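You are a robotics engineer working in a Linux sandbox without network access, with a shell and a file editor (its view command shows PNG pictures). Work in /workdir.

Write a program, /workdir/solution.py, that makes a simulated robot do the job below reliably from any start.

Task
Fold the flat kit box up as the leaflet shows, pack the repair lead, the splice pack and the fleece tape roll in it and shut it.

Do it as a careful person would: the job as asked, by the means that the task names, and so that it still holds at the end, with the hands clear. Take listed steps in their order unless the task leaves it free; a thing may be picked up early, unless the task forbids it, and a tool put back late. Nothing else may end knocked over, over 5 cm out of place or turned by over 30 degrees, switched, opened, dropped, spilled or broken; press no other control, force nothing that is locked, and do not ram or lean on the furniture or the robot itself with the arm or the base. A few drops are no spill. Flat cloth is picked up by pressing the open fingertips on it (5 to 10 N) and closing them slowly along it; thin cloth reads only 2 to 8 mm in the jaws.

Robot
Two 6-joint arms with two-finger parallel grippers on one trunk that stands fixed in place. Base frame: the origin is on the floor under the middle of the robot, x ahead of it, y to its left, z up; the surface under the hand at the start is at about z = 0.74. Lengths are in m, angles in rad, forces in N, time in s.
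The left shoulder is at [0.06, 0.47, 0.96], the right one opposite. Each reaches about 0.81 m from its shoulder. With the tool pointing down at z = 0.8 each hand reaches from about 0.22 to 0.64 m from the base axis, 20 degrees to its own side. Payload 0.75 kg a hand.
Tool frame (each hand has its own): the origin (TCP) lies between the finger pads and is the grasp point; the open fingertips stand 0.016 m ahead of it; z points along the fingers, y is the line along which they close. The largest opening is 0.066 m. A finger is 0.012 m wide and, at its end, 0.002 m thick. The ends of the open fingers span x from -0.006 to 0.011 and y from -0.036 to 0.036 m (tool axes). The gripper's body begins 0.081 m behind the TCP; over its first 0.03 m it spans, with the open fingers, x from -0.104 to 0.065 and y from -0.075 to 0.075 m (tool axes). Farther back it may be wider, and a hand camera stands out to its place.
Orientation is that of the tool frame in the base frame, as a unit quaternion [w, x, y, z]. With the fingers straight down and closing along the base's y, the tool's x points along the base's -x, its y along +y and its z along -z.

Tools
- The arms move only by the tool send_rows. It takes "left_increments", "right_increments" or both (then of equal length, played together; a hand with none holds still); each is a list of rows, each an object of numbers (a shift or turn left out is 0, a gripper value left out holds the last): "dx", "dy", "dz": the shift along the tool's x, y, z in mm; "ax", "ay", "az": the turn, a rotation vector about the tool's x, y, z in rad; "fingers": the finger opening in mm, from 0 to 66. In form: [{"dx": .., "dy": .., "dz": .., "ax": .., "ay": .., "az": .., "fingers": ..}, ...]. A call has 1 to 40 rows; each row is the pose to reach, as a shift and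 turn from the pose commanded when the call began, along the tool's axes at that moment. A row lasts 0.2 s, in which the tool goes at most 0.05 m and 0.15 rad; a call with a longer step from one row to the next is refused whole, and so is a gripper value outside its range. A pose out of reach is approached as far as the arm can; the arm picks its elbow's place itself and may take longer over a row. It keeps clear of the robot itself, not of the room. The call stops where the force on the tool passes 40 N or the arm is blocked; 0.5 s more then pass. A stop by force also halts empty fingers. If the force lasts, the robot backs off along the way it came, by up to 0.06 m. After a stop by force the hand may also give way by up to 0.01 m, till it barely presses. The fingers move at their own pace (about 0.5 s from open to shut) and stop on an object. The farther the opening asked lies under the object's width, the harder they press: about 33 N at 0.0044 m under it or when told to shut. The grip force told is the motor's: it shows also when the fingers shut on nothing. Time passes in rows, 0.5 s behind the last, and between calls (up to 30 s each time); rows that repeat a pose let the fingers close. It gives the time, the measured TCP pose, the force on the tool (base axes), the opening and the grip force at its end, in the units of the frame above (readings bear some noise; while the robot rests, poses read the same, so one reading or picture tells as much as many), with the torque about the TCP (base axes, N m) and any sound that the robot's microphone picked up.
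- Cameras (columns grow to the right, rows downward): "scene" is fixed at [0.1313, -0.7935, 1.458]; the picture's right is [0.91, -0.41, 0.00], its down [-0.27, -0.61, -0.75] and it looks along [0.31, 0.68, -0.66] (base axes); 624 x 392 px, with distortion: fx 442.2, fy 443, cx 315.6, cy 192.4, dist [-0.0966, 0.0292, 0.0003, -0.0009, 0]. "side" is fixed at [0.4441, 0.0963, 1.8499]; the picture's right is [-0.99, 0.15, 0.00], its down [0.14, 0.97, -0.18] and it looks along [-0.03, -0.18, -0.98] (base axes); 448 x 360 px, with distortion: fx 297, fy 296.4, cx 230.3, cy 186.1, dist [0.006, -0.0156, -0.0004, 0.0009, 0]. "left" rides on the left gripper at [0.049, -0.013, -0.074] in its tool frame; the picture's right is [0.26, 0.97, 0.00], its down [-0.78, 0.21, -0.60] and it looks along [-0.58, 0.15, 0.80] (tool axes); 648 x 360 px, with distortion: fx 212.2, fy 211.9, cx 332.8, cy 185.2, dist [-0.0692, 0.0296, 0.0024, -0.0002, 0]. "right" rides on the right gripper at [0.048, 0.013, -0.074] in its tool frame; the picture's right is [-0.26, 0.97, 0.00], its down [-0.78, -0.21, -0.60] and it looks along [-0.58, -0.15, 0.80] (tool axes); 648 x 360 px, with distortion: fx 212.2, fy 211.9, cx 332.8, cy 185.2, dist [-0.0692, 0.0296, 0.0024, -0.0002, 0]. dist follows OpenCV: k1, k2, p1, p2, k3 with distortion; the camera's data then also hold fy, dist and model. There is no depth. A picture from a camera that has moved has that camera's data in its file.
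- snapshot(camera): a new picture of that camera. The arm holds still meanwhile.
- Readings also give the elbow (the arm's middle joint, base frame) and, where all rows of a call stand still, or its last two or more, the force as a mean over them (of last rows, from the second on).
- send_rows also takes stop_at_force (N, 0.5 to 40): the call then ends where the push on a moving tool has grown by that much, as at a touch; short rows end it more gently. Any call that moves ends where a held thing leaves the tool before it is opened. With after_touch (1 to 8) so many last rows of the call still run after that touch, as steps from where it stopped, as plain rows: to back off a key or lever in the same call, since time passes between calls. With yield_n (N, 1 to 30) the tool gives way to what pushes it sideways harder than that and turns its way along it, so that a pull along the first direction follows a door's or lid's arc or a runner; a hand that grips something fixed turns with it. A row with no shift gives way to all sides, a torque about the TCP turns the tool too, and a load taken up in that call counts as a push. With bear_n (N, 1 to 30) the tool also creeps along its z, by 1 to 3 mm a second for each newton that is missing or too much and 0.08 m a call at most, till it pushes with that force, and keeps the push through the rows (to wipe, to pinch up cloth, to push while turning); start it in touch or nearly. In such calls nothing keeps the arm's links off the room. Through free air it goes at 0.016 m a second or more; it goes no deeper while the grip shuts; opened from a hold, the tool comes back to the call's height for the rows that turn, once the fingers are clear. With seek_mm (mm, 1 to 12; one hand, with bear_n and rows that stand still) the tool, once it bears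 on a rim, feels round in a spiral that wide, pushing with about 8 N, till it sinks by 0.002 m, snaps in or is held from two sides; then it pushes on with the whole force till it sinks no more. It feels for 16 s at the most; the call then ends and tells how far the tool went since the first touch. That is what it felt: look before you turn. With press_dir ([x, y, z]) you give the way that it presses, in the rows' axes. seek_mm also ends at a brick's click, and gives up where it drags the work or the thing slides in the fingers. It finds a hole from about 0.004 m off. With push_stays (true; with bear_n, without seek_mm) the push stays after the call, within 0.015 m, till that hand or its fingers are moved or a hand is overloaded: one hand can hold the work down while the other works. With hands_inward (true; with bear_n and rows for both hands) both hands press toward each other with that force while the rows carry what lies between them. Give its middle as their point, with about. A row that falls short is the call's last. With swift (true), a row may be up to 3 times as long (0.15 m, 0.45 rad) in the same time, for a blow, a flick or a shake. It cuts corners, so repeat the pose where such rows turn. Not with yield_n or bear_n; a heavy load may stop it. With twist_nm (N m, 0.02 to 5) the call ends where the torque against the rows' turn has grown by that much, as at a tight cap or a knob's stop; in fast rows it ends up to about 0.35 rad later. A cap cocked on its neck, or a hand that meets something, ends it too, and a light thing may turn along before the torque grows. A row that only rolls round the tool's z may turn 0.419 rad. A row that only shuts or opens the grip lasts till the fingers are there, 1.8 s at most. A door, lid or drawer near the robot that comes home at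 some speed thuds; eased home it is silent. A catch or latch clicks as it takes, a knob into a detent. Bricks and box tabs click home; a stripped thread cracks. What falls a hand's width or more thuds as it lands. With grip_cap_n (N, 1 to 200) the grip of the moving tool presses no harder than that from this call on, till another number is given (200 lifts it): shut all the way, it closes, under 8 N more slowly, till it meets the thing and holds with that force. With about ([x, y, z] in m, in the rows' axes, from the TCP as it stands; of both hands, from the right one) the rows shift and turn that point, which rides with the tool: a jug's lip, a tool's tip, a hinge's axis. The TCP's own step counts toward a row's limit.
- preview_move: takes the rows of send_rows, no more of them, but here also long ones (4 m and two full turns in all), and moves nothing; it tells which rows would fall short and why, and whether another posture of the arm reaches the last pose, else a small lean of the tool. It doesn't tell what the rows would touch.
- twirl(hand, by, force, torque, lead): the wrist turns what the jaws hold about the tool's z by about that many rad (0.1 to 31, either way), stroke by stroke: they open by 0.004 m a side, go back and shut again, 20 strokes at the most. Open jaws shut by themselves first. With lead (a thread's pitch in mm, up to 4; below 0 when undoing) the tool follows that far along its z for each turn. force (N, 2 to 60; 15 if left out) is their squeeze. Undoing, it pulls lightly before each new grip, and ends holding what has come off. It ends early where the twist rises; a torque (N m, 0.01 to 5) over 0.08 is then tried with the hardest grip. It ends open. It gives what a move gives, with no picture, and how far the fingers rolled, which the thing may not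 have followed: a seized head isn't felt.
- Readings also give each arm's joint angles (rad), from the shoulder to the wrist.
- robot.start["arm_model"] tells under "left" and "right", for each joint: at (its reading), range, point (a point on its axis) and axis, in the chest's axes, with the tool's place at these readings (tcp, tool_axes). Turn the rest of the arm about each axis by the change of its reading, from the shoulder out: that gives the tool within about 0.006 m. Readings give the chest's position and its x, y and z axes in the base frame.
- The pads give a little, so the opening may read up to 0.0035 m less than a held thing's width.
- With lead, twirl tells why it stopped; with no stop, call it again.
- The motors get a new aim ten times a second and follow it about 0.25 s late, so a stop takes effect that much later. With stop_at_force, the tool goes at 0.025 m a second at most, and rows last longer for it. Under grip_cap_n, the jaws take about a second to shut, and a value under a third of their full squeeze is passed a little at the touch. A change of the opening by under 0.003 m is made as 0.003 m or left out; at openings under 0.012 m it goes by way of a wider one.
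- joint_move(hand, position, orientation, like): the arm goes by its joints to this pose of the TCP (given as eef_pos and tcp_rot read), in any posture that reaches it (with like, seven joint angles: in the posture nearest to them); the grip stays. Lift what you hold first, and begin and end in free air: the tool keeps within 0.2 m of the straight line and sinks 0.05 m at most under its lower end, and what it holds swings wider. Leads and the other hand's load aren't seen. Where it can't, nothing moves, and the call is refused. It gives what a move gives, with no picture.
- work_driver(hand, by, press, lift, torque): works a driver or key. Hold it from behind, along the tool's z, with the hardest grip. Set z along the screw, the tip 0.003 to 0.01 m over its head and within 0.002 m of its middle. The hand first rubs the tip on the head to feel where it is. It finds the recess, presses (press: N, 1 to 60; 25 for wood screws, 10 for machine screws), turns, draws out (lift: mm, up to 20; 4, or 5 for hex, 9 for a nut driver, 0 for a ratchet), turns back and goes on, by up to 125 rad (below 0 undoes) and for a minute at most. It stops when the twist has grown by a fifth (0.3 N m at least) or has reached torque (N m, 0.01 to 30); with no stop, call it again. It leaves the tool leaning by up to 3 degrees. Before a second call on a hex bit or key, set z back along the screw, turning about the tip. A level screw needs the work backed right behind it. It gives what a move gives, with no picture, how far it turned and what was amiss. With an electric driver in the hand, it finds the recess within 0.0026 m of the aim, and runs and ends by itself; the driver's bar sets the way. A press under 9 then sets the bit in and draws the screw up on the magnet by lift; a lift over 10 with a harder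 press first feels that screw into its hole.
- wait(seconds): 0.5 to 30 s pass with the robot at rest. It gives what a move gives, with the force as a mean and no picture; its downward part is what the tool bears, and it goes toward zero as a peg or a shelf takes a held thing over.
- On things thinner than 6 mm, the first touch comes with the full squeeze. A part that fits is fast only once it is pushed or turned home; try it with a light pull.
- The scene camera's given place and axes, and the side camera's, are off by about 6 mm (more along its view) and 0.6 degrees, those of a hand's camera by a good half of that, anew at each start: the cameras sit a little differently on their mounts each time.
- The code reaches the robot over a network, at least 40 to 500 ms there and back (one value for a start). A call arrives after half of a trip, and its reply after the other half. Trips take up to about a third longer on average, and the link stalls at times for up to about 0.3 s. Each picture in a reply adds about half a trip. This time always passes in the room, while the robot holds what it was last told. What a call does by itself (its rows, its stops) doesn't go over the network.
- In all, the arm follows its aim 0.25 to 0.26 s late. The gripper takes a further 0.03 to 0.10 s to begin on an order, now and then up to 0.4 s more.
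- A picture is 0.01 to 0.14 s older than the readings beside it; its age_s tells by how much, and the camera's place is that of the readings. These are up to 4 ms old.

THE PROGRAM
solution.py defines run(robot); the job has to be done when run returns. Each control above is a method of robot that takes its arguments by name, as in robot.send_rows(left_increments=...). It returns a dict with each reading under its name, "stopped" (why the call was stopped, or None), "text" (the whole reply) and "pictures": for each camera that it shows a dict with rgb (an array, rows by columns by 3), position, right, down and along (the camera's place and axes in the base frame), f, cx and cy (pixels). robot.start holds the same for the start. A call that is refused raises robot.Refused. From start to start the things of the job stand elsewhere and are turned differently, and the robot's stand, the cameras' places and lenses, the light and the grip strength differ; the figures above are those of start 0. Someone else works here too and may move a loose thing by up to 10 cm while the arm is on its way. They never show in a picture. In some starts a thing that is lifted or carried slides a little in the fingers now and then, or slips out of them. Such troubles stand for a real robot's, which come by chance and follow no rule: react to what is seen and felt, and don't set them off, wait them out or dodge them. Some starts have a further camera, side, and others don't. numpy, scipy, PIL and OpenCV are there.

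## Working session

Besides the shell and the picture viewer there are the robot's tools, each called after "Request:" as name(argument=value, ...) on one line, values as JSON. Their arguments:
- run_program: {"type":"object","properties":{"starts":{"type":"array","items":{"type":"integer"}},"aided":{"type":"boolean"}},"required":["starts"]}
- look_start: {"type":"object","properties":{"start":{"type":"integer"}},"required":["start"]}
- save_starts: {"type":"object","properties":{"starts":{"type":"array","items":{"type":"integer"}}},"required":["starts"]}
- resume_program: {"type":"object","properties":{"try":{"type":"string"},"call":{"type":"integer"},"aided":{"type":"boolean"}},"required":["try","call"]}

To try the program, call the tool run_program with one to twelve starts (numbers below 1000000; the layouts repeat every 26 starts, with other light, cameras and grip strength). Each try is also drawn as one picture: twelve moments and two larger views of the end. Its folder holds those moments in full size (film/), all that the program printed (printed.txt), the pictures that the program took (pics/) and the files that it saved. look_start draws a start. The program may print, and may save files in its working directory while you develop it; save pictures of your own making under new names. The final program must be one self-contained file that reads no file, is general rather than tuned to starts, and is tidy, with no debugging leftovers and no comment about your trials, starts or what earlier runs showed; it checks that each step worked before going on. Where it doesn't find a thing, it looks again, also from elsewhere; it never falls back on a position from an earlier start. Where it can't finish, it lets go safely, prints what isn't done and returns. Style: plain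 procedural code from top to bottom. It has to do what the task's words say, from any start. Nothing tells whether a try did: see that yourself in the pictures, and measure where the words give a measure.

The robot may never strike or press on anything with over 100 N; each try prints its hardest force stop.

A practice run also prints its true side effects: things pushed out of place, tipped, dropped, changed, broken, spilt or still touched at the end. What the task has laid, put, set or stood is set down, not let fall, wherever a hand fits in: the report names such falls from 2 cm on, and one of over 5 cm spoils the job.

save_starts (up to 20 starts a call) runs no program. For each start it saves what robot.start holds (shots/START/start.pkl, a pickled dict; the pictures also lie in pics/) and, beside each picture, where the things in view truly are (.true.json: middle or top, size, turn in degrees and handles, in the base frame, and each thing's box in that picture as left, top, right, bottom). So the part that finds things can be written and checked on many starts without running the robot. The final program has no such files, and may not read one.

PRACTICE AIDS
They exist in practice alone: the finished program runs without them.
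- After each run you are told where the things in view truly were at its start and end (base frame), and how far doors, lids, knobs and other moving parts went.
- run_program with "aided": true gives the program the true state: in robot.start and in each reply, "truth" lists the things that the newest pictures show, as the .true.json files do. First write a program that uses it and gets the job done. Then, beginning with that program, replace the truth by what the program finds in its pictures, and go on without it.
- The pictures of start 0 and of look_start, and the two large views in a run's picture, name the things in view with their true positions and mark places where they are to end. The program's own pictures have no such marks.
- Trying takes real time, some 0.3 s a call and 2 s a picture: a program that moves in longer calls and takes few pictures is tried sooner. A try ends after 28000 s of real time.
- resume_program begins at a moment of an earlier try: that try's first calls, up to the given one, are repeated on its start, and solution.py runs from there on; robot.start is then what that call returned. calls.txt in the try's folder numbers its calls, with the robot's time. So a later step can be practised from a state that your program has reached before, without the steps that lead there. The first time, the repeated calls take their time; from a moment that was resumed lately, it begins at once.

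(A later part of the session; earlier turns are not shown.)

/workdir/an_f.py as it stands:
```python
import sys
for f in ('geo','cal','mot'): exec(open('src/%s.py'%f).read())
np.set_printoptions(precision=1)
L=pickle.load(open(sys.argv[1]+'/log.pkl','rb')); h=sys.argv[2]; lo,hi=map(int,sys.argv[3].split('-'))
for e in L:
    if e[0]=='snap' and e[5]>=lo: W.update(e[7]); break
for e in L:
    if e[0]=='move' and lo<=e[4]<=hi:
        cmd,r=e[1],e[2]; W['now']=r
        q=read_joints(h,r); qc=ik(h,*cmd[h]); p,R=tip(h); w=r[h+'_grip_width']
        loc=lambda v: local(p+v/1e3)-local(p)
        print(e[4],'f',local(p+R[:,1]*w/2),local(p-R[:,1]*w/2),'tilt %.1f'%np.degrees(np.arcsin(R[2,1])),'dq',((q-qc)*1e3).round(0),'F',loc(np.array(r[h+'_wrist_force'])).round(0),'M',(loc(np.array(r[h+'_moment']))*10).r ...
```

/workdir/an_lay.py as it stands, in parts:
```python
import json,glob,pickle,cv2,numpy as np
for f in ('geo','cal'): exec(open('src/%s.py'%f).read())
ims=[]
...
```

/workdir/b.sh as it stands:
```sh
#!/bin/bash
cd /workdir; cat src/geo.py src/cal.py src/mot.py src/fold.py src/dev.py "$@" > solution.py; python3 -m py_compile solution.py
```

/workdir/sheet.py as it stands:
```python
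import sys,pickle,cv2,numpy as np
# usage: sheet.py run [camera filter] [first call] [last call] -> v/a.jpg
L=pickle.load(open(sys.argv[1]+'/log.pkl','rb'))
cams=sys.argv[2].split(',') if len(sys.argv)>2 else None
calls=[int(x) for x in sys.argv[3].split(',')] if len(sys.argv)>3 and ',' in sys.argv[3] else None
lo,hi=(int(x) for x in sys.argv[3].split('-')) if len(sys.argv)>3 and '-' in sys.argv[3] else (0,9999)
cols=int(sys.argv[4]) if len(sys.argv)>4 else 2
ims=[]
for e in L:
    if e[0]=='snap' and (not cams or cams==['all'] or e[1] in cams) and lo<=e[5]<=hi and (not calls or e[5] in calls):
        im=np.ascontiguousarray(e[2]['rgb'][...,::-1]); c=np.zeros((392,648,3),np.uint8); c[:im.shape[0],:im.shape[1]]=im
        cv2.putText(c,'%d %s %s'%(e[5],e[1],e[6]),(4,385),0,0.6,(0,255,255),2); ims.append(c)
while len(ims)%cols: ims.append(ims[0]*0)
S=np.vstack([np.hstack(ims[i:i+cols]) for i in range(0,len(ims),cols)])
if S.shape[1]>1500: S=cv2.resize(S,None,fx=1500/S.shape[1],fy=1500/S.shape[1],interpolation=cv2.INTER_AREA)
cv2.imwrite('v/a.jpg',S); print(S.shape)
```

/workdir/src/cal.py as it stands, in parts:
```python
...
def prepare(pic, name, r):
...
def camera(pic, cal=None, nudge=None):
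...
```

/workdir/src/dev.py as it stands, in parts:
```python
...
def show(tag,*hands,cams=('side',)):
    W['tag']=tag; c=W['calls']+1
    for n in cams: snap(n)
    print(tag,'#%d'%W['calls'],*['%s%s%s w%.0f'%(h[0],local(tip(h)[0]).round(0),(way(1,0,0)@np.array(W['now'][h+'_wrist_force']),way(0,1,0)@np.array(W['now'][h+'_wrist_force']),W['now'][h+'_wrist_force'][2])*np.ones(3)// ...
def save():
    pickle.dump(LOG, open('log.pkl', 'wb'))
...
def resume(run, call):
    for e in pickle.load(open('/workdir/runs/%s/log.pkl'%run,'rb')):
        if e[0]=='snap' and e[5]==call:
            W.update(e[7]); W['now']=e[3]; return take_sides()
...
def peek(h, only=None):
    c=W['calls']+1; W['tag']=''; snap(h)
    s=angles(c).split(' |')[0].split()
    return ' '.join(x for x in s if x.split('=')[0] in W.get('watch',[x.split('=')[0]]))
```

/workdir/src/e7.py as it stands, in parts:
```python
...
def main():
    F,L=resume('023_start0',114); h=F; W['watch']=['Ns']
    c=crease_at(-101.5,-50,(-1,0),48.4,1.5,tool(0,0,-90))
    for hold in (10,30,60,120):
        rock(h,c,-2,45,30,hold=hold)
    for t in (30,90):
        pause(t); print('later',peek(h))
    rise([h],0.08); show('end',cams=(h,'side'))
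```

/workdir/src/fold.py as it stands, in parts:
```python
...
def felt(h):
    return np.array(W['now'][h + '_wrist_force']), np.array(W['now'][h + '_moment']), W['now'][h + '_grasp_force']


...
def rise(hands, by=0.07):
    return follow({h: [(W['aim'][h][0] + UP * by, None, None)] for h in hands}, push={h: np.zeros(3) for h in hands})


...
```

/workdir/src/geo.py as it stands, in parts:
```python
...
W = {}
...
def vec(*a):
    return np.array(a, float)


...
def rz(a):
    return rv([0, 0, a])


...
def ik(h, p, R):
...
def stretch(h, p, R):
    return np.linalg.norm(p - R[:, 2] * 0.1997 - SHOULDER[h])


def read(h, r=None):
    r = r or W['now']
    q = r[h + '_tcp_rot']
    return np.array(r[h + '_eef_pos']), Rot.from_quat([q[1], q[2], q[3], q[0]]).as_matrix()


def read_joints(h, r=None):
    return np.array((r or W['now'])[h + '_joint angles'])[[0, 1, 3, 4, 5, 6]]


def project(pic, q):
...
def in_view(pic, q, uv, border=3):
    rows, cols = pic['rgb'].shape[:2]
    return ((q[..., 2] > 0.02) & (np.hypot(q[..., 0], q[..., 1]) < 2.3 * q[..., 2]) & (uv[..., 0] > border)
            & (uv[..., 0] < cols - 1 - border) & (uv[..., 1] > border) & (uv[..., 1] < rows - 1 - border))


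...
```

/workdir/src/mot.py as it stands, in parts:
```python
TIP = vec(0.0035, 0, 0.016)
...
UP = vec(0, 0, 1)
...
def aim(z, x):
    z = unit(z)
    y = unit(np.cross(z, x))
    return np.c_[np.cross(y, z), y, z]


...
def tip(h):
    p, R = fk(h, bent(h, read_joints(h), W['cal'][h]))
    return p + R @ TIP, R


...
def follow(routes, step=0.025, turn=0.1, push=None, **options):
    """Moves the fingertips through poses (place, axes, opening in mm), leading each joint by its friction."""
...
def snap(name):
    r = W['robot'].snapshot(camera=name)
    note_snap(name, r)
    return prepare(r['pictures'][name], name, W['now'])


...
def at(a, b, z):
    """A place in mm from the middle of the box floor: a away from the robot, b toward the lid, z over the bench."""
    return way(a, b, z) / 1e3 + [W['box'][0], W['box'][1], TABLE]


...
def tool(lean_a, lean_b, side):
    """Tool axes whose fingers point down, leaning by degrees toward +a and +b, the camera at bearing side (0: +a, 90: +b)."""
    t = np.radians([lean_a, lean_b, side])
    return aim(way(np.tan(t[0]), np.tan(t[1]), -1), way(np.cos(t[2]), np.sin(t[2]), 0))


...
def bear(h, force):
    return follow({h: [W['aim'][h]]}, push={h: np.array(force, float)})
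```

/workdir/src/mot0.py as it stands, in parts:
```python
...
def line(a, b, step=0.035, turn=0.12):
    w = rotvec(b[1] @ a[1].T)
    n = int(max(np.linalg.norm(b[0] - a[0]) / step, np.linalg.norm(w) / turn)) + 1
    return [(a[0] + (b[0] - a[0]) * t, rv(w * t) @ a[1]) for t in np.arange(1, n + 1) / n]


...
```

View /workdir/v/a.jpg

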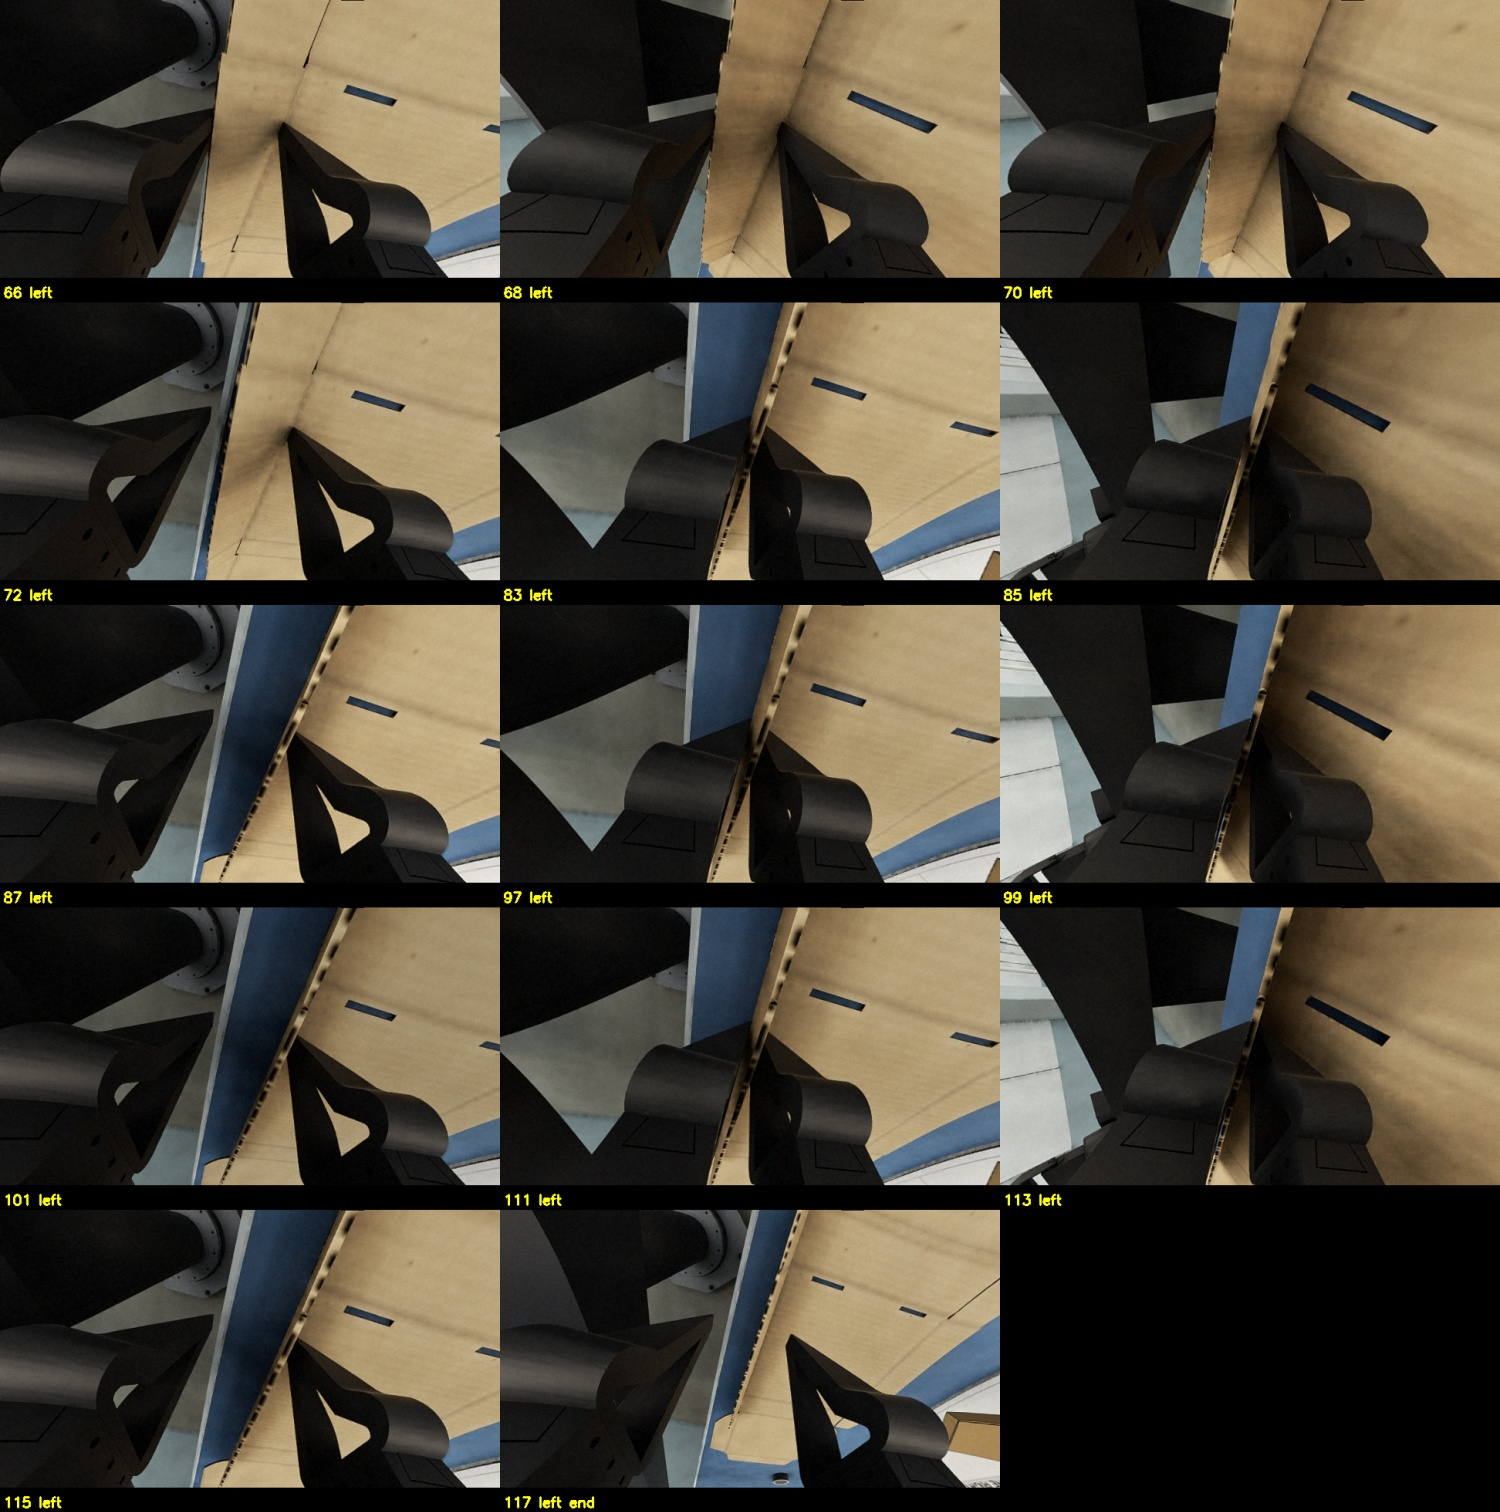

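```bash
cd /workdir; sed -i "s/resume('023_start0',114)/resume('023_start0',115)/" src/e7.py; ./b.sh src/e7.py
```

```text
(no output)
```

Request:
resume_program(try="023_start0", call=115, aided=true)

```text
start 0: the program ran to its end; ended at 633 s after 73 calls; force stops 0; side effects: none; picture: runs/024_start0/film.png
truly, at the start (base frame, m): flat kit box middle [0.423, -0.054, 0.741], turned -179.0 degrees; repair lead middle [0.415, 0.324, 0.75], turned -129.0 degrees; flat kit box inside top [0.423, -0.056, 0.743], turned -179.0 degrees; splice pack middle [0.558, 0.316, 0.751], turned 127.0 degrees; fleece tape roll middle [0.518, -0.493, 0.749], turned 78.0 degrees; flat kit box inner wall middle [0.42, 0.126, 0.741], turned to 0.0 degrees (shut 90.0, open 0.0); flat kit box wall top middle [0.42, 0.099, 0.741], turned to -0.0 degrees (shut 90.0, open 0.0); flat kit box front wall middle [0.421, 0.072, 0.741], turned to -0.0 degrees (shut 90.0, open 0.0); flat kit box right front ear middle [0.295, 0.071, 0.741], turned to -0.0 degrees (shut 90.0, open 0.0); flat kit box left front ear middle [0.546, 0.076, 0.741], turned to -0.0 degrees (shut 90.0, open 0.0); flat kit box right back ear middle [0.3, -0.182, 0.741], turned to 0.0 degrees (shut 90.0, open 0.0); flat kit box right side middle [0.297, -0.057, 0.741], turned to 0.0 degrees (shut 90.0, open 0.0); flat kit box back wall middle [0.426, -0.18, 0.741], turned to -0.0 degrees (shut 90.0, open 0.0); flat kit box right lid wing middle [0.312, -0.306, 0.741], turned to 0.0 degrees (shut 90.0, open 0.0); flat kit box left side middle [0.549, -0.052, 0.741], turned to 0.0 degrees (shut 90.0, open 0.0); flat kit box lid middle [0.428, -0.3, 0.741], turned to 0.0 degrees (shut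 90.0, open 0.0)
truly, at the end (base frame, m): flat kit box middle [0.4, -0.02, 0.741], turned -178.0 degrees; repair lead middle [0.415, 0.324, 0.75], turned -129.0 degrees; flat kit box inside top [0.4, -0.022, 0.743], turned -178.0 degrees; splice pack middle [0.558, 0.316, 0.751], turned 127.0 degrees; fleece tape roll middle [0.518, -0.493, 0.749], turned 78.0 degrees; flat kit box right front ear middle [0.289, 0.104, 0.765], turned to -0.6 degrees (shut 90.0, open 0.0); flat kit box right side middle [0.294, -0.023, 0.765], turned to 78.3 degrees (shut 90.0, open 0.0); flat kit box front wall middle [0.396, 0.106, 0.742], turned to 0.3 degrees (shut 90.0, open 0.0); flat kit box lid middle [0.408, -0.266, 0.741], turned to 0.0 degrees (shut 90.0, open 0.0); flat kit box wall top middle [0.395, 0.133, 0.742], turned to -0.1 degrees (shut 90.0, open 0.0); flat kit box lid flap middle [0.412, -0.382, 0.742], turned to 0.2 degrees (shut 90.0, open 0.0); flat kit box inner wall middle [0.394, 0.16, 0.742], turned to 0.0 degrees (shut 90.0, open 0.0); flat kit box right back ear middle [0.298, -0.149, 0.765], turned to 0.0 degrees (shut 90.0, open 0.0); flat kit box left lid wing middle [0.524, -0.266, 0.742], turned to 0.4 degrees (shut 90.0, open 0.0); flat kit box right lid wing middle [0.292, -0.273, 0.742], turned to 0.2 degrees (shut 90.0, open 0.0); flat kit box back wall middle [0.404, -0.146, 0.741], turned to -0.0 degrees (shut 90.0, open 0.0)
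truly, parts that move: flat kit box inner wall turns from 90 (shut) to 0 (open) degrees: 0 at the start, 0 to 0.1 on the way, 0 at the end; flat kit box wall top turns from 90 (shut) to 0 (open) degrees: -0 at the start, -0.1 to -0 on the way, -0.1 at the end; flat kit box front wall turns from 90 (shut) to 0 (open) degrees: -0 at the start, -0 to 0.7 on the way, 0.3 at the end; flat kit box right front ear turns from 90 (shut) to 0 (open) degrees: -0 at the start, -0.7 to 0.1 on the way, -0.6 at the end; flat kit box left front ear turns from 90 (shut) to 0 (open) degrees: -0 at the start, -0 to -0 on the way, 0 at the end; flat kit box right back ear turns from 90 (shut) to 0 (open) degrees: 0 at the start, 0 to 0.1 on the way, 0 at the end; flat kit box right side turns from 90 (shut) to 0 (open) degrees: 0 at the start, 0 to 133.5 on the way, 78.3 at the end; flat kit box back wall turns from 90 (shut) to 0 (open) degrees: -0 at the start, -1 to 0.1 on the way, -0 at the end
  sq g33 w1.9 Ns=88 | tilt 45 g33 w1.9 F [-20.  19.   8.] M0.80 Ns=130 | held 10 | set Ns=75 M-0.19
  sq g22 w1.9 Ns=88 | tilt 45 g23 w2.5 F [-20.  19.   8.] M0.71 Ns=132 | held 30 | set Ns=78 M-0.18
  sq g6 w2.5 Ns=87 | tilt 45 g9 w3.1 F [-19.  19.   7.] M0.45 Ns=129 | held 60 | set Ns=78 M-0.20
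  sq g7 w2.5 Ns=87 | tilt 45 g9 w3.1 F [-19.  20.   7.] M0.72 Ns=127 | held 120 | set Ns=78 M-0.15
later Ns=78
later Ns=78
end #188 Ns=78 |400 -20 741 -178 t0
```

```bash
cd /workdir
cat > src/e8.py <<'E'
def main():
    F,L=resume('021_start0',23)
    follow({'left':[(vec(0.40,0.2,1.0),None,66),(vec(0.40,0.03,1.08),aim((0,-0.1,-1),(0,1,0)),66)]},0.04,0.13)
    R0=aim((0,1,-0.05),(0,0,1))
    follow({'right':[(vec(0.42,-0.15,0.95),None,0),(vec(0.42,0.04,0.90),R0,0)]},0.04,0.13)
    print(read_joints('right'))
    j=read_joints('right')[5]
    for w,rolls in ((0,(-150,-120,-90,-60,-30,0,30,60,90)),(66,(90,45,0))):
      for roll in rolls:
        follow({'right':[(vec(0.42,0.04,0.90),R0@rz(np.radians(roll)),w)]*2},0.04,0.13)
        W['tag']='%d %d'%(w,roll); snap('left')
E
./b.sh src/e8.py; python3 - <<'E'
import numpy as np
exec(open('/workdir/src/geo.py').read()); exec(open('/workdir/src/mot.py').read())
for r in (-150,0,90): print(ik('right',vec(0.42,0.024,0.9),aim((0,1,-0.05),(0,0,1))@rz(np.radians(r))))
print(stretch('left',vec(0.4,0.03,1.096),aim((0,-0.1,-1),(0,1,0))), ik('left',vec(0.4,0.03,1.096),aim((0,-0.1,-1),(0,1,0))))
E
```

```text
[ 0.69  0.8   1.57  2.07  1.08 -1.96]
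[0.69 0.8  1.57 2.07 1.08 0.66]
[0.69 0.8  1.57 2.07 1.08 2.23]
0.6357189100119864 [ 0.89  0.82  0.2   0.07  2.05 -0.65]
```

```bash
cd /workdir; cat > src/e8.py <<'E'
def main():
    F,L=resume('021_start0',23)
    follow({'left':[(vec(0.40,0.2,1.0),None,66),(vec(0.40,0.08,1.02),aim((0,-0.2,-1),(0,1,0)),66)]},0.04,0.13)
    R0=aim((0,1,-0.03),(0,0,1))
    follow({'right':[(vec(0.40,-0.12,0.90),None,0),(vec(0.40,0.12,0.87),R0,0)]},0.04,0.13)
    for w,rolls in ((0,(-180,-150,-120,-90,-60,-30,0,30,60,90)),(66,(90,45,0))):
      for roll in rolls:
        follow({'right':[(vec(0.40,0.12,0.87),R0@rz(np.radians(roll)),w)]*2},0.04,0.13)
        W['tag']='%d %d'%(w,roll); snap('left')
E
sed -i 's/(-180,-150,-120,-90,-60,-30,0,30,60,90)/(-60,-120,-180,-150,-90,-30,0,30,60,90)/' src/e8.py; ./b.sh src/e8.py
```

```text
(no output)
```

Request:
resume_program(try="021_start0", call=23)

```text
start 0: the program ran to its end; ended at 79 s after 28 calls; force stops 0; side effects: none; picture: runs/025_start0/film.png
truly, at the start (base frame, m): flat kit box middle [0.423, -0.054, 0.741], turned -179.0 degrees; repair lead middle [0.415, 0.324, 0.75], turned -129.0 degrees; flat kit box inside top [0.423, -0.056, 0.743], turned -179.0 degrees; splice pack middle [0.558, 0.316, 0.751], turned 127.0 degrees; fleece tape roll middle [0.518, -0.493, 0.749], turned 78.0 degrees; flat kit box inner wall middle [0.42, 0.126, 0.741], turned to 0.0 degrees (shut 90.0, open 0.0); flat kit box wall top middle [0.42, 0.099, 0.741], turned to -0.0 degrees (shut 90.0, open 0.0); flat kit box front wall middle [0.421, 0.072, 0.741], turned to -0.0 degrees (shut 90.0, open 0.0); flat kit box right front ear middle [0.295, 0.071, 0.741], turned to -0.0 degrees (shut 90.0, open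 0.0); flat kit box left front ear middle [0.546, 0.076, 0.741], turned to -0.0 degrees (shut 90.0, open 0.0); flat kit box right back ear middle [0.3, -0.182, 0.741], turned to 0.0 degrees (shut 90.0, open 0.0); flat kit box right side middle [0.297, -0.057, 0.741], turned to 0.0 degrees (shut 90.0, open 0.0); flat kit box back wall middle [0.426, -0.18, 0.741], turned to -0.0 degrees (shut 90.0, open 0.0); flat kit box right lid wing middle [0.312, -0.306, 0.741], turned to 0.0 degrees (shut 90.0, open 0.0); flat kit box left side middle [0.549, -0.052, 0.741], turned to 0.0 degrees (shut 90.0, open 0.0); flat kit box lid middle [0.428, -0.3, 0.741], turned to 0.0 degrees (shut 90.0, open 0.0)
truly, at the end (base frame, m): flat kit box middle [0.399, -0.006, 0.742], turned -179.0 degrees; repair lead middle [0.415, 0.324, 0.75], turned -129.0 degrees; flat kit box inside top [0.399, -0.008, 0.743], turned -179.0 degrees; splice pack middle [0.558, 0.316, 0.751], turned 127.0 degrees; fleece tape roll middle [0.518, -0.493, 0.749], turned 78.0 degrees; flat kit box front wall middle [0.397, 0.12, 0.742], turned to 0.0 degrees (shut 90.0, open 0.0); flat kit box wall top middle [0.396, 0.147, 0.742], turned to -0.1 degrees (shut 90.0, open 0.0); flat kit box inner wall middle [0.396, 0.174, 0.742], turned to 0.1 degrees (shut 90.0, open 0.0); flat kit box right front ear middle [0.271, 0.119, 0.742], turned to 0.0 degrees (shut 90.0, open 0.0); flat kit box left front ear middle [0.522, 0.123, 0.742], turned to 0.1 degrees (shut 90.0, open 0.0); flat kit box right side middle [0.273, -0.008, 0.742], turned to 0.0 degrees (shut 90.0, open 0.0); flat kit box left side middle [0.525, -0.004, 0.742], turned to 0.0 degrees (shut 90.0, open 0.0); flat kit box back wall middle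 [0.401, -0.132, 0.742], turned to -0.0 degrees (shut 90.0, open 0.0); flat kit box right back ear middle [0.276, -0.133, 0.742], turned to 0.0 degrees (shut 90.0, open 0.0); flat kit box left back ear middle [0.526, -0.129, 0.742], turned to 0.0 degrees (shut 90.0, open 0.0); flat kit box lid middle [0.403, -0.252, 0.741], turned to 0.0 degrees (shut 90.0, open 0.0)
truly, parts that move: flat kit box inner wall turns from 90 (shut) to 0 (open) degrees: 0 at the start, 0 to 0.1 on the way, 0.1 at the end; flat kit box wall top turns from 90 (shut) to 0 (open) degrees: -0 at the start, -0.1 to -0 on the way, -0.1 at the end; flat kit box front wall turns from 90 (shut) to 0 (open) degrees: -0 at the start, -0 to -0 on the way, 0 at the end; flat kit box right front ear turns from 90 (shut) to 0 (open) degrees: -0 at the start, -0 to -0 on the way, 0 at the end; flat kit box left front ear turns from 90 (shut) to 0 (open) degrees: -0 at the start, -0 to 0.1 on the way, 0.1 at the end; flat kit box right back ear turns from 90 (shut) to 0 (open) degrees: 0 at the start, 0 to 0 on the way, 0 at the end; flat kit box right side turns from 90 (shut) to 0 (open) degrees: 0 at the start, 0 to 0 on the way, 0 at the end; flat kit box back wall turns from 90 (shut) to 0 (open) degrees: -0 at the start, -0 to -0 on the way, -0 at the end
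  call 25 right hand out of reach, approached as far as the arm can: row 15 (row 15: joint 2 at its end (1 is at the shoulder); short by 0.012 m and 0.122 rad)
```

```bash
cd /workdir; python3 sheet.py runs/025_start0 left 0-999 3
```

```text
(1512, 1500, 3)
```

View /workdir/v/a.jpg

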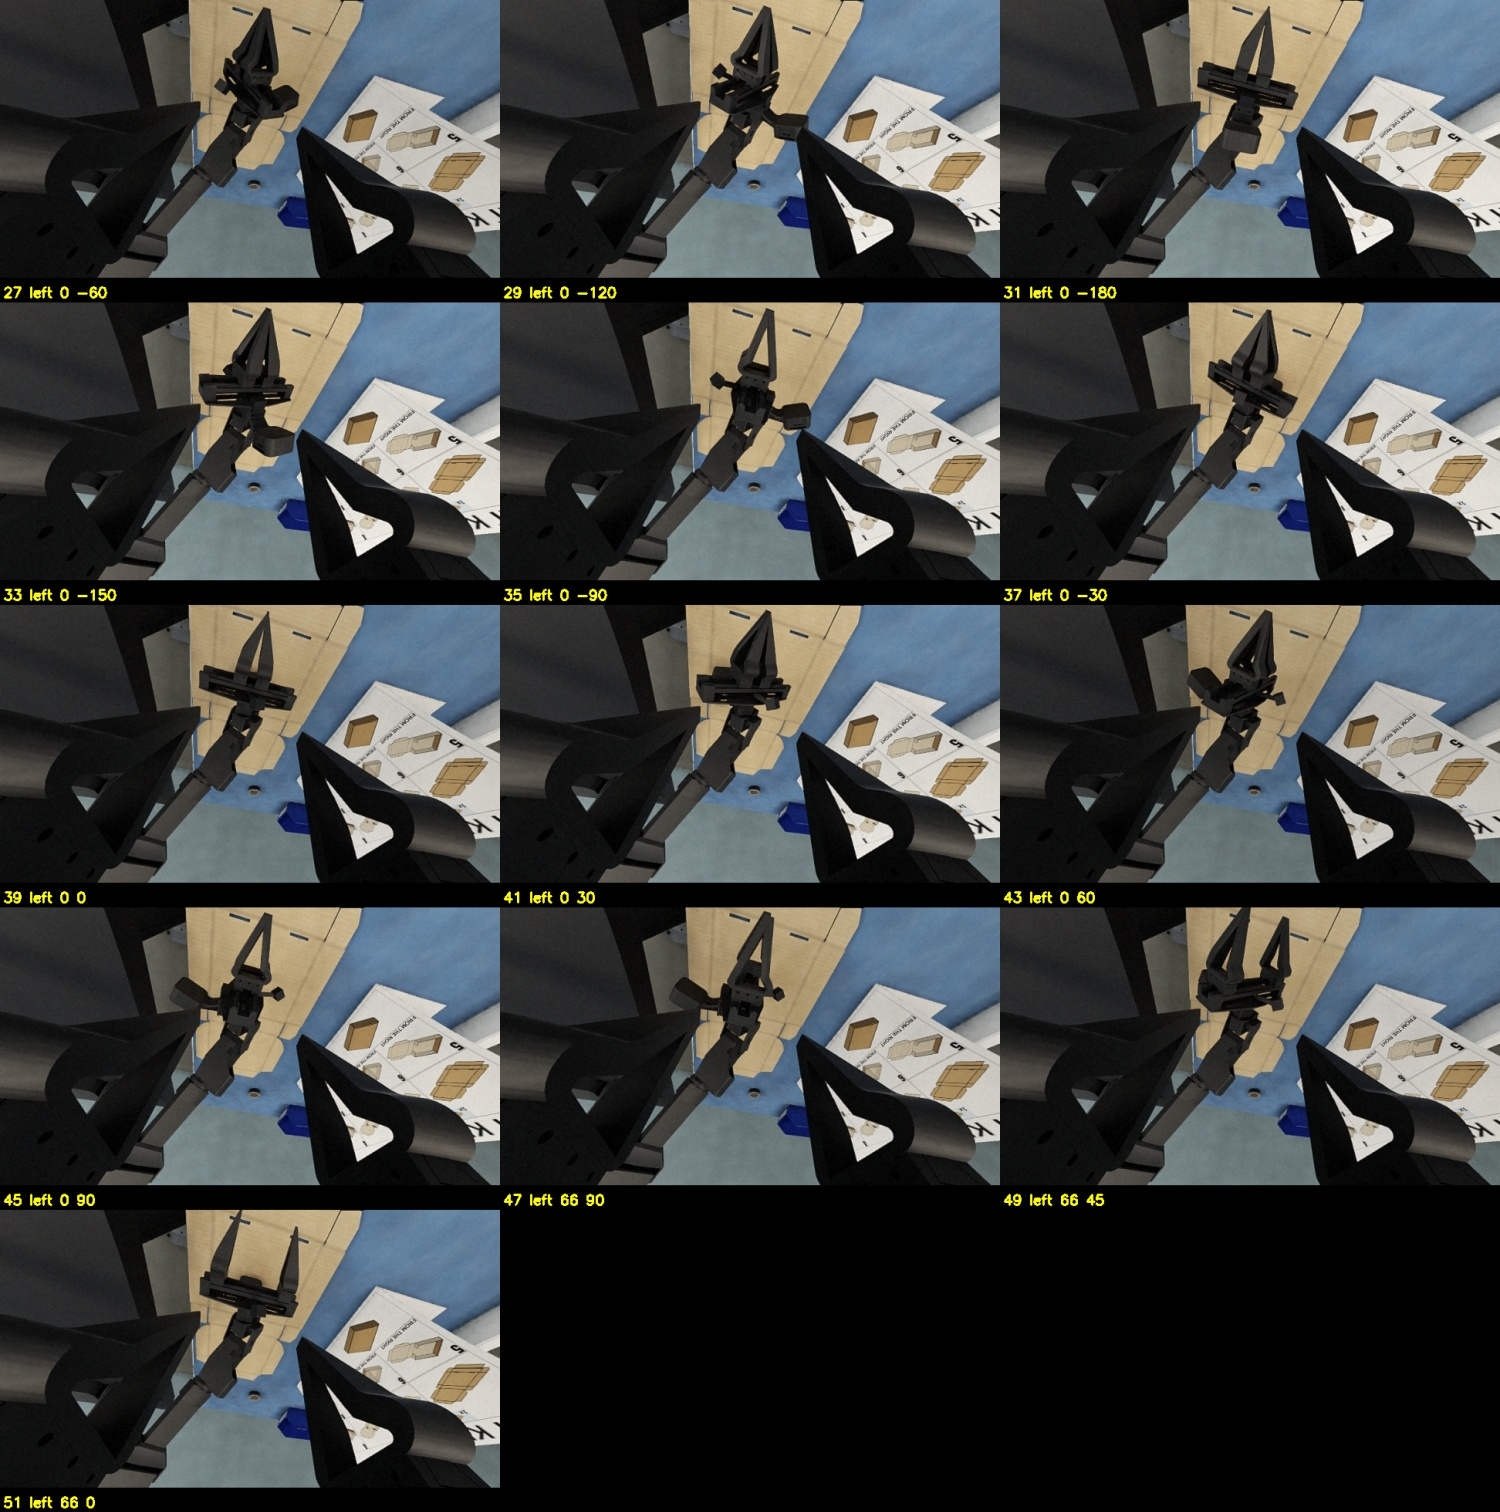

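```bash
cd /workdir; cat > an_carve.py <<'E'
for f in ('geo','cal','mot'): exec(open('src/%s.py'%f).read())
L=pickle.load(open('runs/025_start0/log.pkl','rb'))
g=np.arange(-150,151,2.);gz=np.arange(-215,25,2.)
G=np.stack(np.meshgrid(g,g,gz,indexing='ij'),-1).reshape(-1,3).astype(np.float32)/1e3
ok=np.ones(len(G),bool)
for e in L:
    if e[0]=='snap' and e[6].startswith('0 '):
        W.update(e[7]); W['now']=e[3]; pic=prepare(e[2],'left',e[3]); c,R=camera(pic)
        p,Rr=tip('right'); p=p-Rr@TIP
        idx=np.nonzero(ok)[0]; q=(G[idx]@Rr.T+p-c)@R; uv=project(pic,q); v=in_view(pic,q,uv,1)
        dark=cv2.dilate((e[2]['rgb'].max(2)<72).astype(np.uint8),np.ones((2,2)))
        u=np.round(uv[v]).astype(int); ok[idx[v][dark[u[:,1],u[:,0]]==0]]=False
V=ok.reshape(len(g),len(g),len(gz))
np.save('v/hand.npy',V)
a=np.hstack([V.sum(1).T,V.sum(0).T]); im=np.clip(a*5+(a>0)*60,0,255).astype(np.uint8)
im=cv2.cvtColor(cv2.resize(im,None,fx=4,fy=4,interpolation=0),cv2.COLOR_GRAY2BGR)
for k in range(-150,151,25):
    for o in (0,len(g)*4): cv2.line(im,(o+(k+150)*2+2,0),(o+(k+150)*2+2,999),(0,90,0),1); cv2.putText(im,str(k),(o+(k+150)*2,470),0,0.35,(0,255,255))
for z in range(-200,25,25): cv2.line(im,(0,(z+215)*2+2),(2000,(z+215)*2+2),(0,90,0),1); cv2.putText(im,str(z),(0,(z+215)*2),0,0.35,(0,255,255))
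cv2.imwrite('v/a.png',im)
E
python3 an_carve.py
```

```text
(no output)
```

View /workdir/v/a.png

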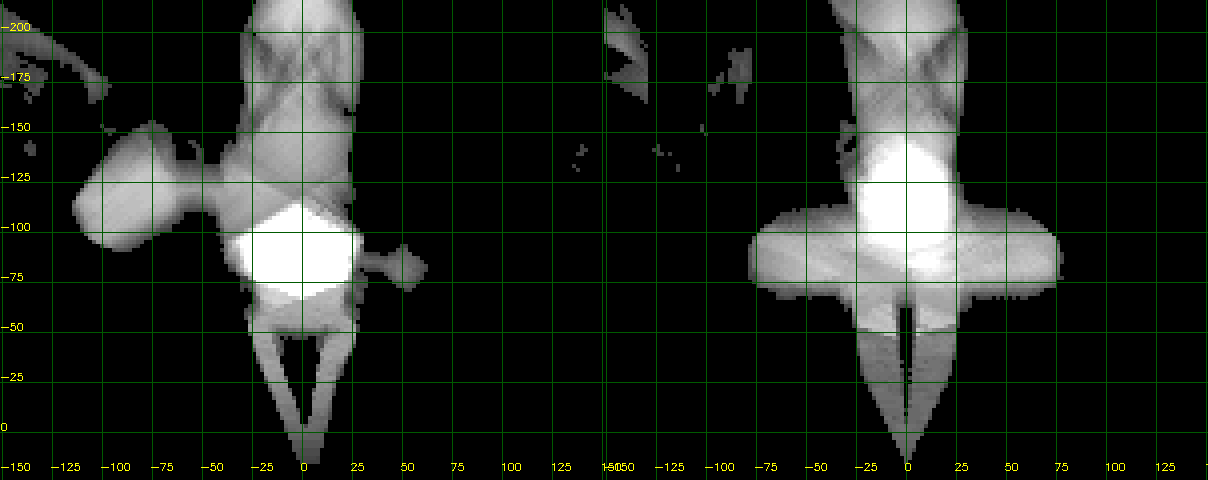

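```bash
cd /workdir
cat > src/e9.py <<'E'
exec(open('/workdir/src/e6.py').read().split('def main')[0])
def main():
    F,L=resume('023_start0',115); h=F; W['watch']=['Ns']
    W['box']+=vec(-0.005,-0.008,0)
    rise([h],0.07)
    follow({F:[(at(-70,-70,75),tool(0,15,-90),0)]})
    R=tool(0,-28,90)
    follow({L:[(at(0,150,80),R,40),(at(-20,70,10),R,40),(at(-20,70,4),R,40)]}); bear(L,-UP*18)
    def pose(t,off): 
        t=np.radians(t); return (at(-101.5-44*np.cos(t)+off*np.sin(t),-70,1.5+44*np.sin(t)+off*np.cos(t)),None,None)
    follow({F:[pose(95,5)]}); now=72
    for to in (62,50,30,0):
        follow({F:[pose(t,2.5) for t in np.arange(now,to-1,-4)]},step=0.005); print('to',peek(h),'F',felt(h)[0].round(0),end=' ')
        follow({F:[pose(t,2.5) for t in np.arange(to,96,10)]}); print('set',peek(h),end=' ')
        W['now']=W['robot'].wait(seconds=15); W['calls']+=1; print('later',peek(h)); now=80
    show('end',cams=(h,'side'))
E
./b.sh src/e9.py
```

```text
(no output)
```

Request:
resume_program(try="023_start0", call=115, aided=true)

```text
start 0: the program ran to its end; ended at 290 s after 31 calls; force stops 0; side effects: kit box is still touched; picture: runs/026_start0/film.png
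truly, at the start (base frame, m): flat kit box middle [0.423, -0.054, 0.741], turned -179.0 degrees; repair lead middle [0.415, 0.324, 0.75], turned -129.0 degrees; flat kit box inside top [0.423, -0.056, 0.743], turned -179.0 degrees; splice pack middle [0.558, 0.316, 0.751], turned 127.0 degrees; fleece tape roll middle [0.518, -0.493, 0.749], turned 78.0 degrees; flat kit box inner wall middle [0.42, 0.126, 0.741], turned to 0.0 degrees (shut 90.0, open 0.0); flat kit box wall top middle [0.42, 0.099, 0.741], turned to -0.0 degrees (shut 90.0, open 0.0); flat kit box front wall middle [0.421, 0.072, 0.741], turned to -0.0 degrees (shut 90.0, open 0.0); flat kit box right front ear middle [0.295, 0.071, 0.741], turned to -0.0 degrees (shut 90.0, open 0.0); flat kit box left front ear middle [0.546, 0.076, 0.741], turned to -0.0 degrees (shut 90.0, open 0.0); flat kit box right back ear middle [0.3, -0.182, 0.741], turned to 0.0 degrees (shut 90.0, open 0.0); flat kit box right side middle [0.297, -0.057, 0.741], turned to 0.0 degrees (shut 90.0, open 0.0); flat kit box back wall middle [0.426, -0.18, 0.741], turned to -0.0 degrees (shut 90.0, open 0.0); flat kit box right lid wing middle [0.312, -0.306, 0.741], turned to 0.0 degrees (shut 90.0, open 0.0); flat kit box left side middle [0.549, -0.052, 0.741], turned to 0.0 degrees (shut 90.0, open 0.0); flat kit box lid middle [0.428, -0.3, 0.741], turned to 0.0 degrees (shut 90.0, open 0.0)
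truly, at the end (base frame, m): flat kit box middle [0.4, -0.011, 0.741], turned -179.0 degrees; repair lead middle [0.415, 0.324, 0.75], turned -129.0 degrees; flat kit box inside top [0.401, -0.013, 0.743], turned -179.0 degrees; splice pack middle [0.558, 0.316, 0.751], turned 127.0 degrees; fleece tape roll middle [0.518, -0.493, 0.749], turned 78.0 degrees; flat kit box right front ear middle [0.286, 0.114, 0.763], turned to -0.3 degrees (shut 90.0, open 0.0); flat kit box back wall middle [0.403, -0.137, 0.741], turned to 0.2 degrees (shut 90.0, open 0.0); flat kit box right side middle [0.289, -0.014, 0.764], turned to 66.4 degrees (shut 90.0, open 0.0); flat kit box right back ear middle [0.292, -0.139, 0.763], turned to 0.0 degrees (shut 90.0, open 0.0); flat kit box front wall middle [0.398, 0.115, 0.742], turned to 0.3 degrees (shut 90.0, open 0.0); flat kit box wall top middle [0.397, 0.142, 0.742], turned to -0.1 degrees (shut 90.0, open 0.0); flat kit box inner wall middle [0.396, 0.169, 0.742], turned to 0.0 degrees (shut 90.0, open 0.0); flat kit box left back ear middle [0.529, -0.134, 0.742], turned to 0.1 degrees (shut 90.0, open 0.0); flat kit box left side middle [0.526, -0.008, 0.742], turned to 1.0 degrees (shut 90.0, open 0.0); flat kit box lid middle [0.406, -0.257, 0.742], turned to -0.1 degrees (shut 90.0, open 0.0); flat kit box right lid wing middle [0.29, -0.263, 0.742], turned to 0.2 degrees (shut 90.0, open 0.0)
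truly, parts that move: flat kit box inner wall turns from 90 (shut) to 0 (open) degrees: 0 at the start, 0 to 0 on the way, 0 at the end; flat kit box wall top turns from 90 (shut) to 0 (open) degrees: -0 at the start, -0.1 to -0 on the way, -0.1 at the end; flat kit box front wall turns from 90 (shut) to 0 (open) degrees: -0 at the start, -0 to 0.3 on the way, 0.3 at the end; flat kit box right front ear turns from 90 (shut) to 0 (open) degrees: -0 at the start, -0.4 to -0 on the way, -0.3 at the end; flat kit box left front ear turns from 90 (shut) to 0 (open) degrees: -0 at the start, -0 to 0.3 on the way, 0.3 at the end; flat kit box right back ear turns from 90 (shut) to 0 (open) degrees: 0 at the start, 0 to 0 on the way, 0 at the end; flat kit box right side turns from 90 (shut) to 0 (open) degrees: 0 at the start, 0 to 72.5 on the way, 66.4 at the end; flat kit box back wall turns from 90 (shut) to 0 (open) degrees: -0 at the start, -0 to 0.2 on the way, 0.2 at the end
to Ns=68 F [  9. -13.  -6.] set Ns=68 later Ns=68
to Ns=66 F [  7. -10.  -4.] set Ns=66 later Ns=66
to Ns=66 F [ 3. -3.  6.] set Ns=66 later Ns=66
to Ns=66 F [ 3. -2.  9.] set Ns=66 later Ns=66
end #146 Fs=1 Ns=66 |400 -11 741 -179 t0
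```

```bash
cd /workdir; python3 an_f.py runs/026_start0 left 116-135 | cut -c1-150; python3 sheet.py runs/026_start0 left 121,127 2
```

```text
116 f [-97.1 -56.2  73.3] [-147.3  -56.    72.8] tilt 0.6 dq [ 0. 31.  3. -1. -2.  8.] F [-1. -3. -8.] M [-3.  1.  1.] w50.2 g0 
117 f [-73.5 -68.9  78.4] [-73.5 -68.9  78.4] tilt -0.4 dq [ 6. 24. -9. -6. 10. 10.] F [11. 14. -4.] M [ 3. -1. -1.] w0.0 g25 
118 f [-73.5 -69.1  78.6] [-73.5 -69.1  78.6] tilt -0.5 dq [ 4. 22. -5.  1.  6.  1.] F [ 8. 11. -4.] M [ 2. -2. -1.] w0.0 g24 
119 f [-73.8 -69.5  78.3] [-73.8 -69.5  78.3] tilt -0.5 dq [ 4. 22. -4.  1.  6.  1.] F [ 7. 11. -5.] M [ 2. -1. -0.] w0.0 g24 
120 f [-95.1 -68.8  48.9] [-95.1 -68.8  48.9] tilt -0.5 dq [ -1. -18.  -9.   0.   9.  -4.] F [3. 3. 6.] M [ 2. -2. -1.] w0.0 g24 
121 f [-119.9  -70.1   45.4] [-119.9  -70.1   45.4] tilt -0.3 dq [ -3.  24. -10.   2.  11.  -6.] F [ 9. 13. -5.] M [ 2. -3. -0.] w0.0 g24 
123 f [-99.6 -70.   47.9] [-99.6 -70.   47.9] tilt -0.1 dq [  4. -17.  11.  -7.  -2.   5.] F [ -9. -12.   2.] M [-1.  3.  0.] w0.0 g24 
127 f [-128.1  -69.1   42.6] [-128.1  -69.1   42.6] tilt -0.1 dq [ 0. 11. -9. -5.  7.  6.] F [ 7. 11. -3.] M [ 2. -2. -1.] w0.0 g24 
129 f [-101.7  -69.    46.7] [-101.7  -69.    46.7] tilt -0.3 dq [  6. -12.   6.  -6.   0.  10.] F [ -8. -12.   3.] M [-2.  3.  0.] w0.0 g24 
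133 f [-138.3  -69.7   29.7] [-138.3  -69.7   29.7] tilt -0.3 dq [ -3. -15. -11.  -6.  10.  -3.] F [3. 3. 6.] M [ 3. -2. -1.] w0.0 g24 
135 f [-101.3  -69.5   47.1] [-101.3  -69.5   47.1] tilt -0.2 dq [  5. -13.   6.  -8.   2.   7.] F [ -9. -12.   3.] M [-2.  2.  0.] w0.0 g24 Traceback (most recent call last):
  File "/workdir/sheet.py", line 14, in <module>
    S=np.vstack([np.hstack(ims[i:i+cols]) for i in range(0,len(ims),cols)])
    return _nx.concatenate(arrs, 0, dtype=dtype, casting=casting)
           ~~~~~~~~~~~~~~~^^^^^^^^^^^^^^^^^^^^^^^^^^^^^^^^^^^^^^^
ValueError: need at least one array to concatenate
```

View /workdir/v/a.jpg

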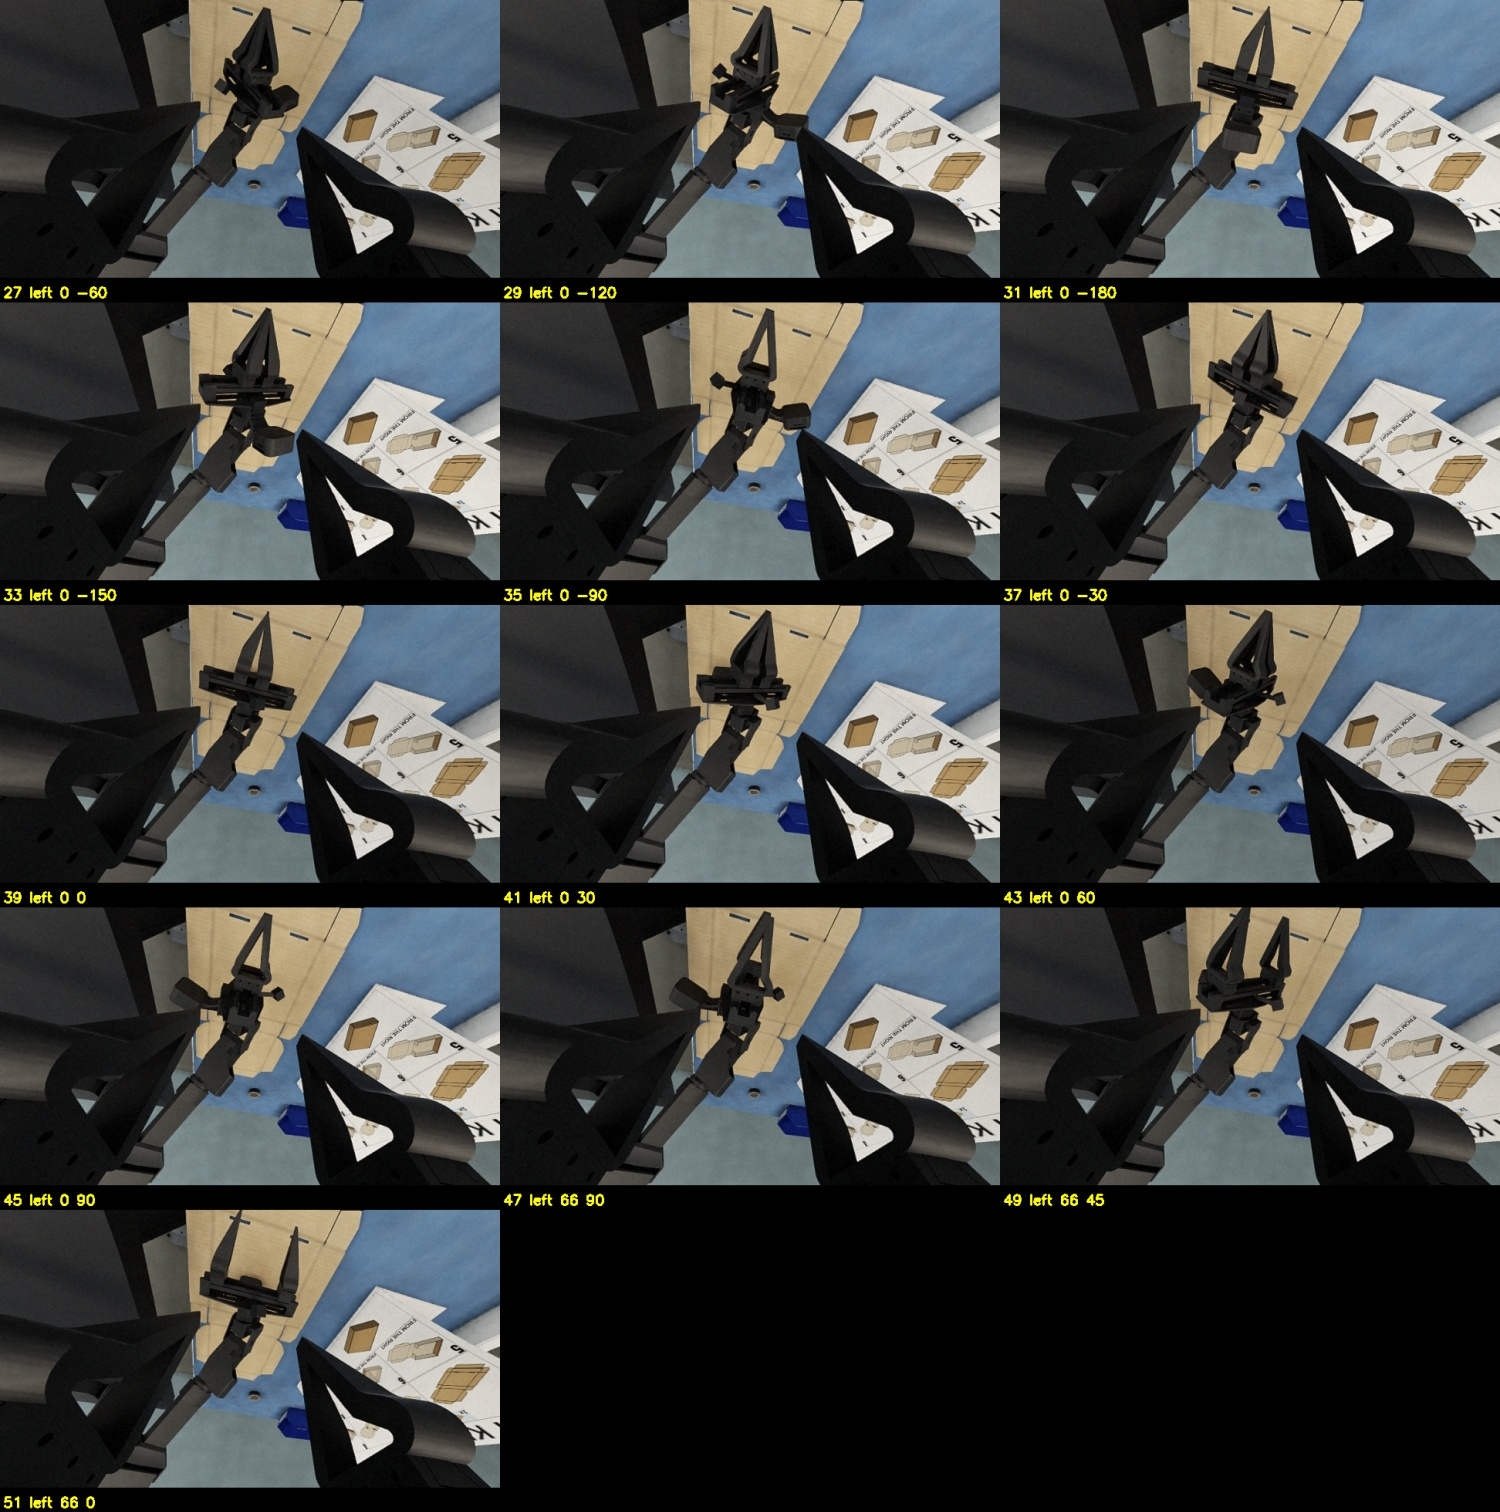

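```bash
cd /workdir; sed -i 's/-44\*np.cos/-30*np.cos/; s/+44\*np.sin/+30*np.sin/; /W\[.box.\]+=/d; s/(62,50,30,0)/(50,25,-10)/; s/pose(95,5)/pose(105,5)/; s/np.arange(to,96,10)/np.arange(to,106,10)/' src/e9.py; ./b.sh src/e9.py
```

```text
(no output)
```

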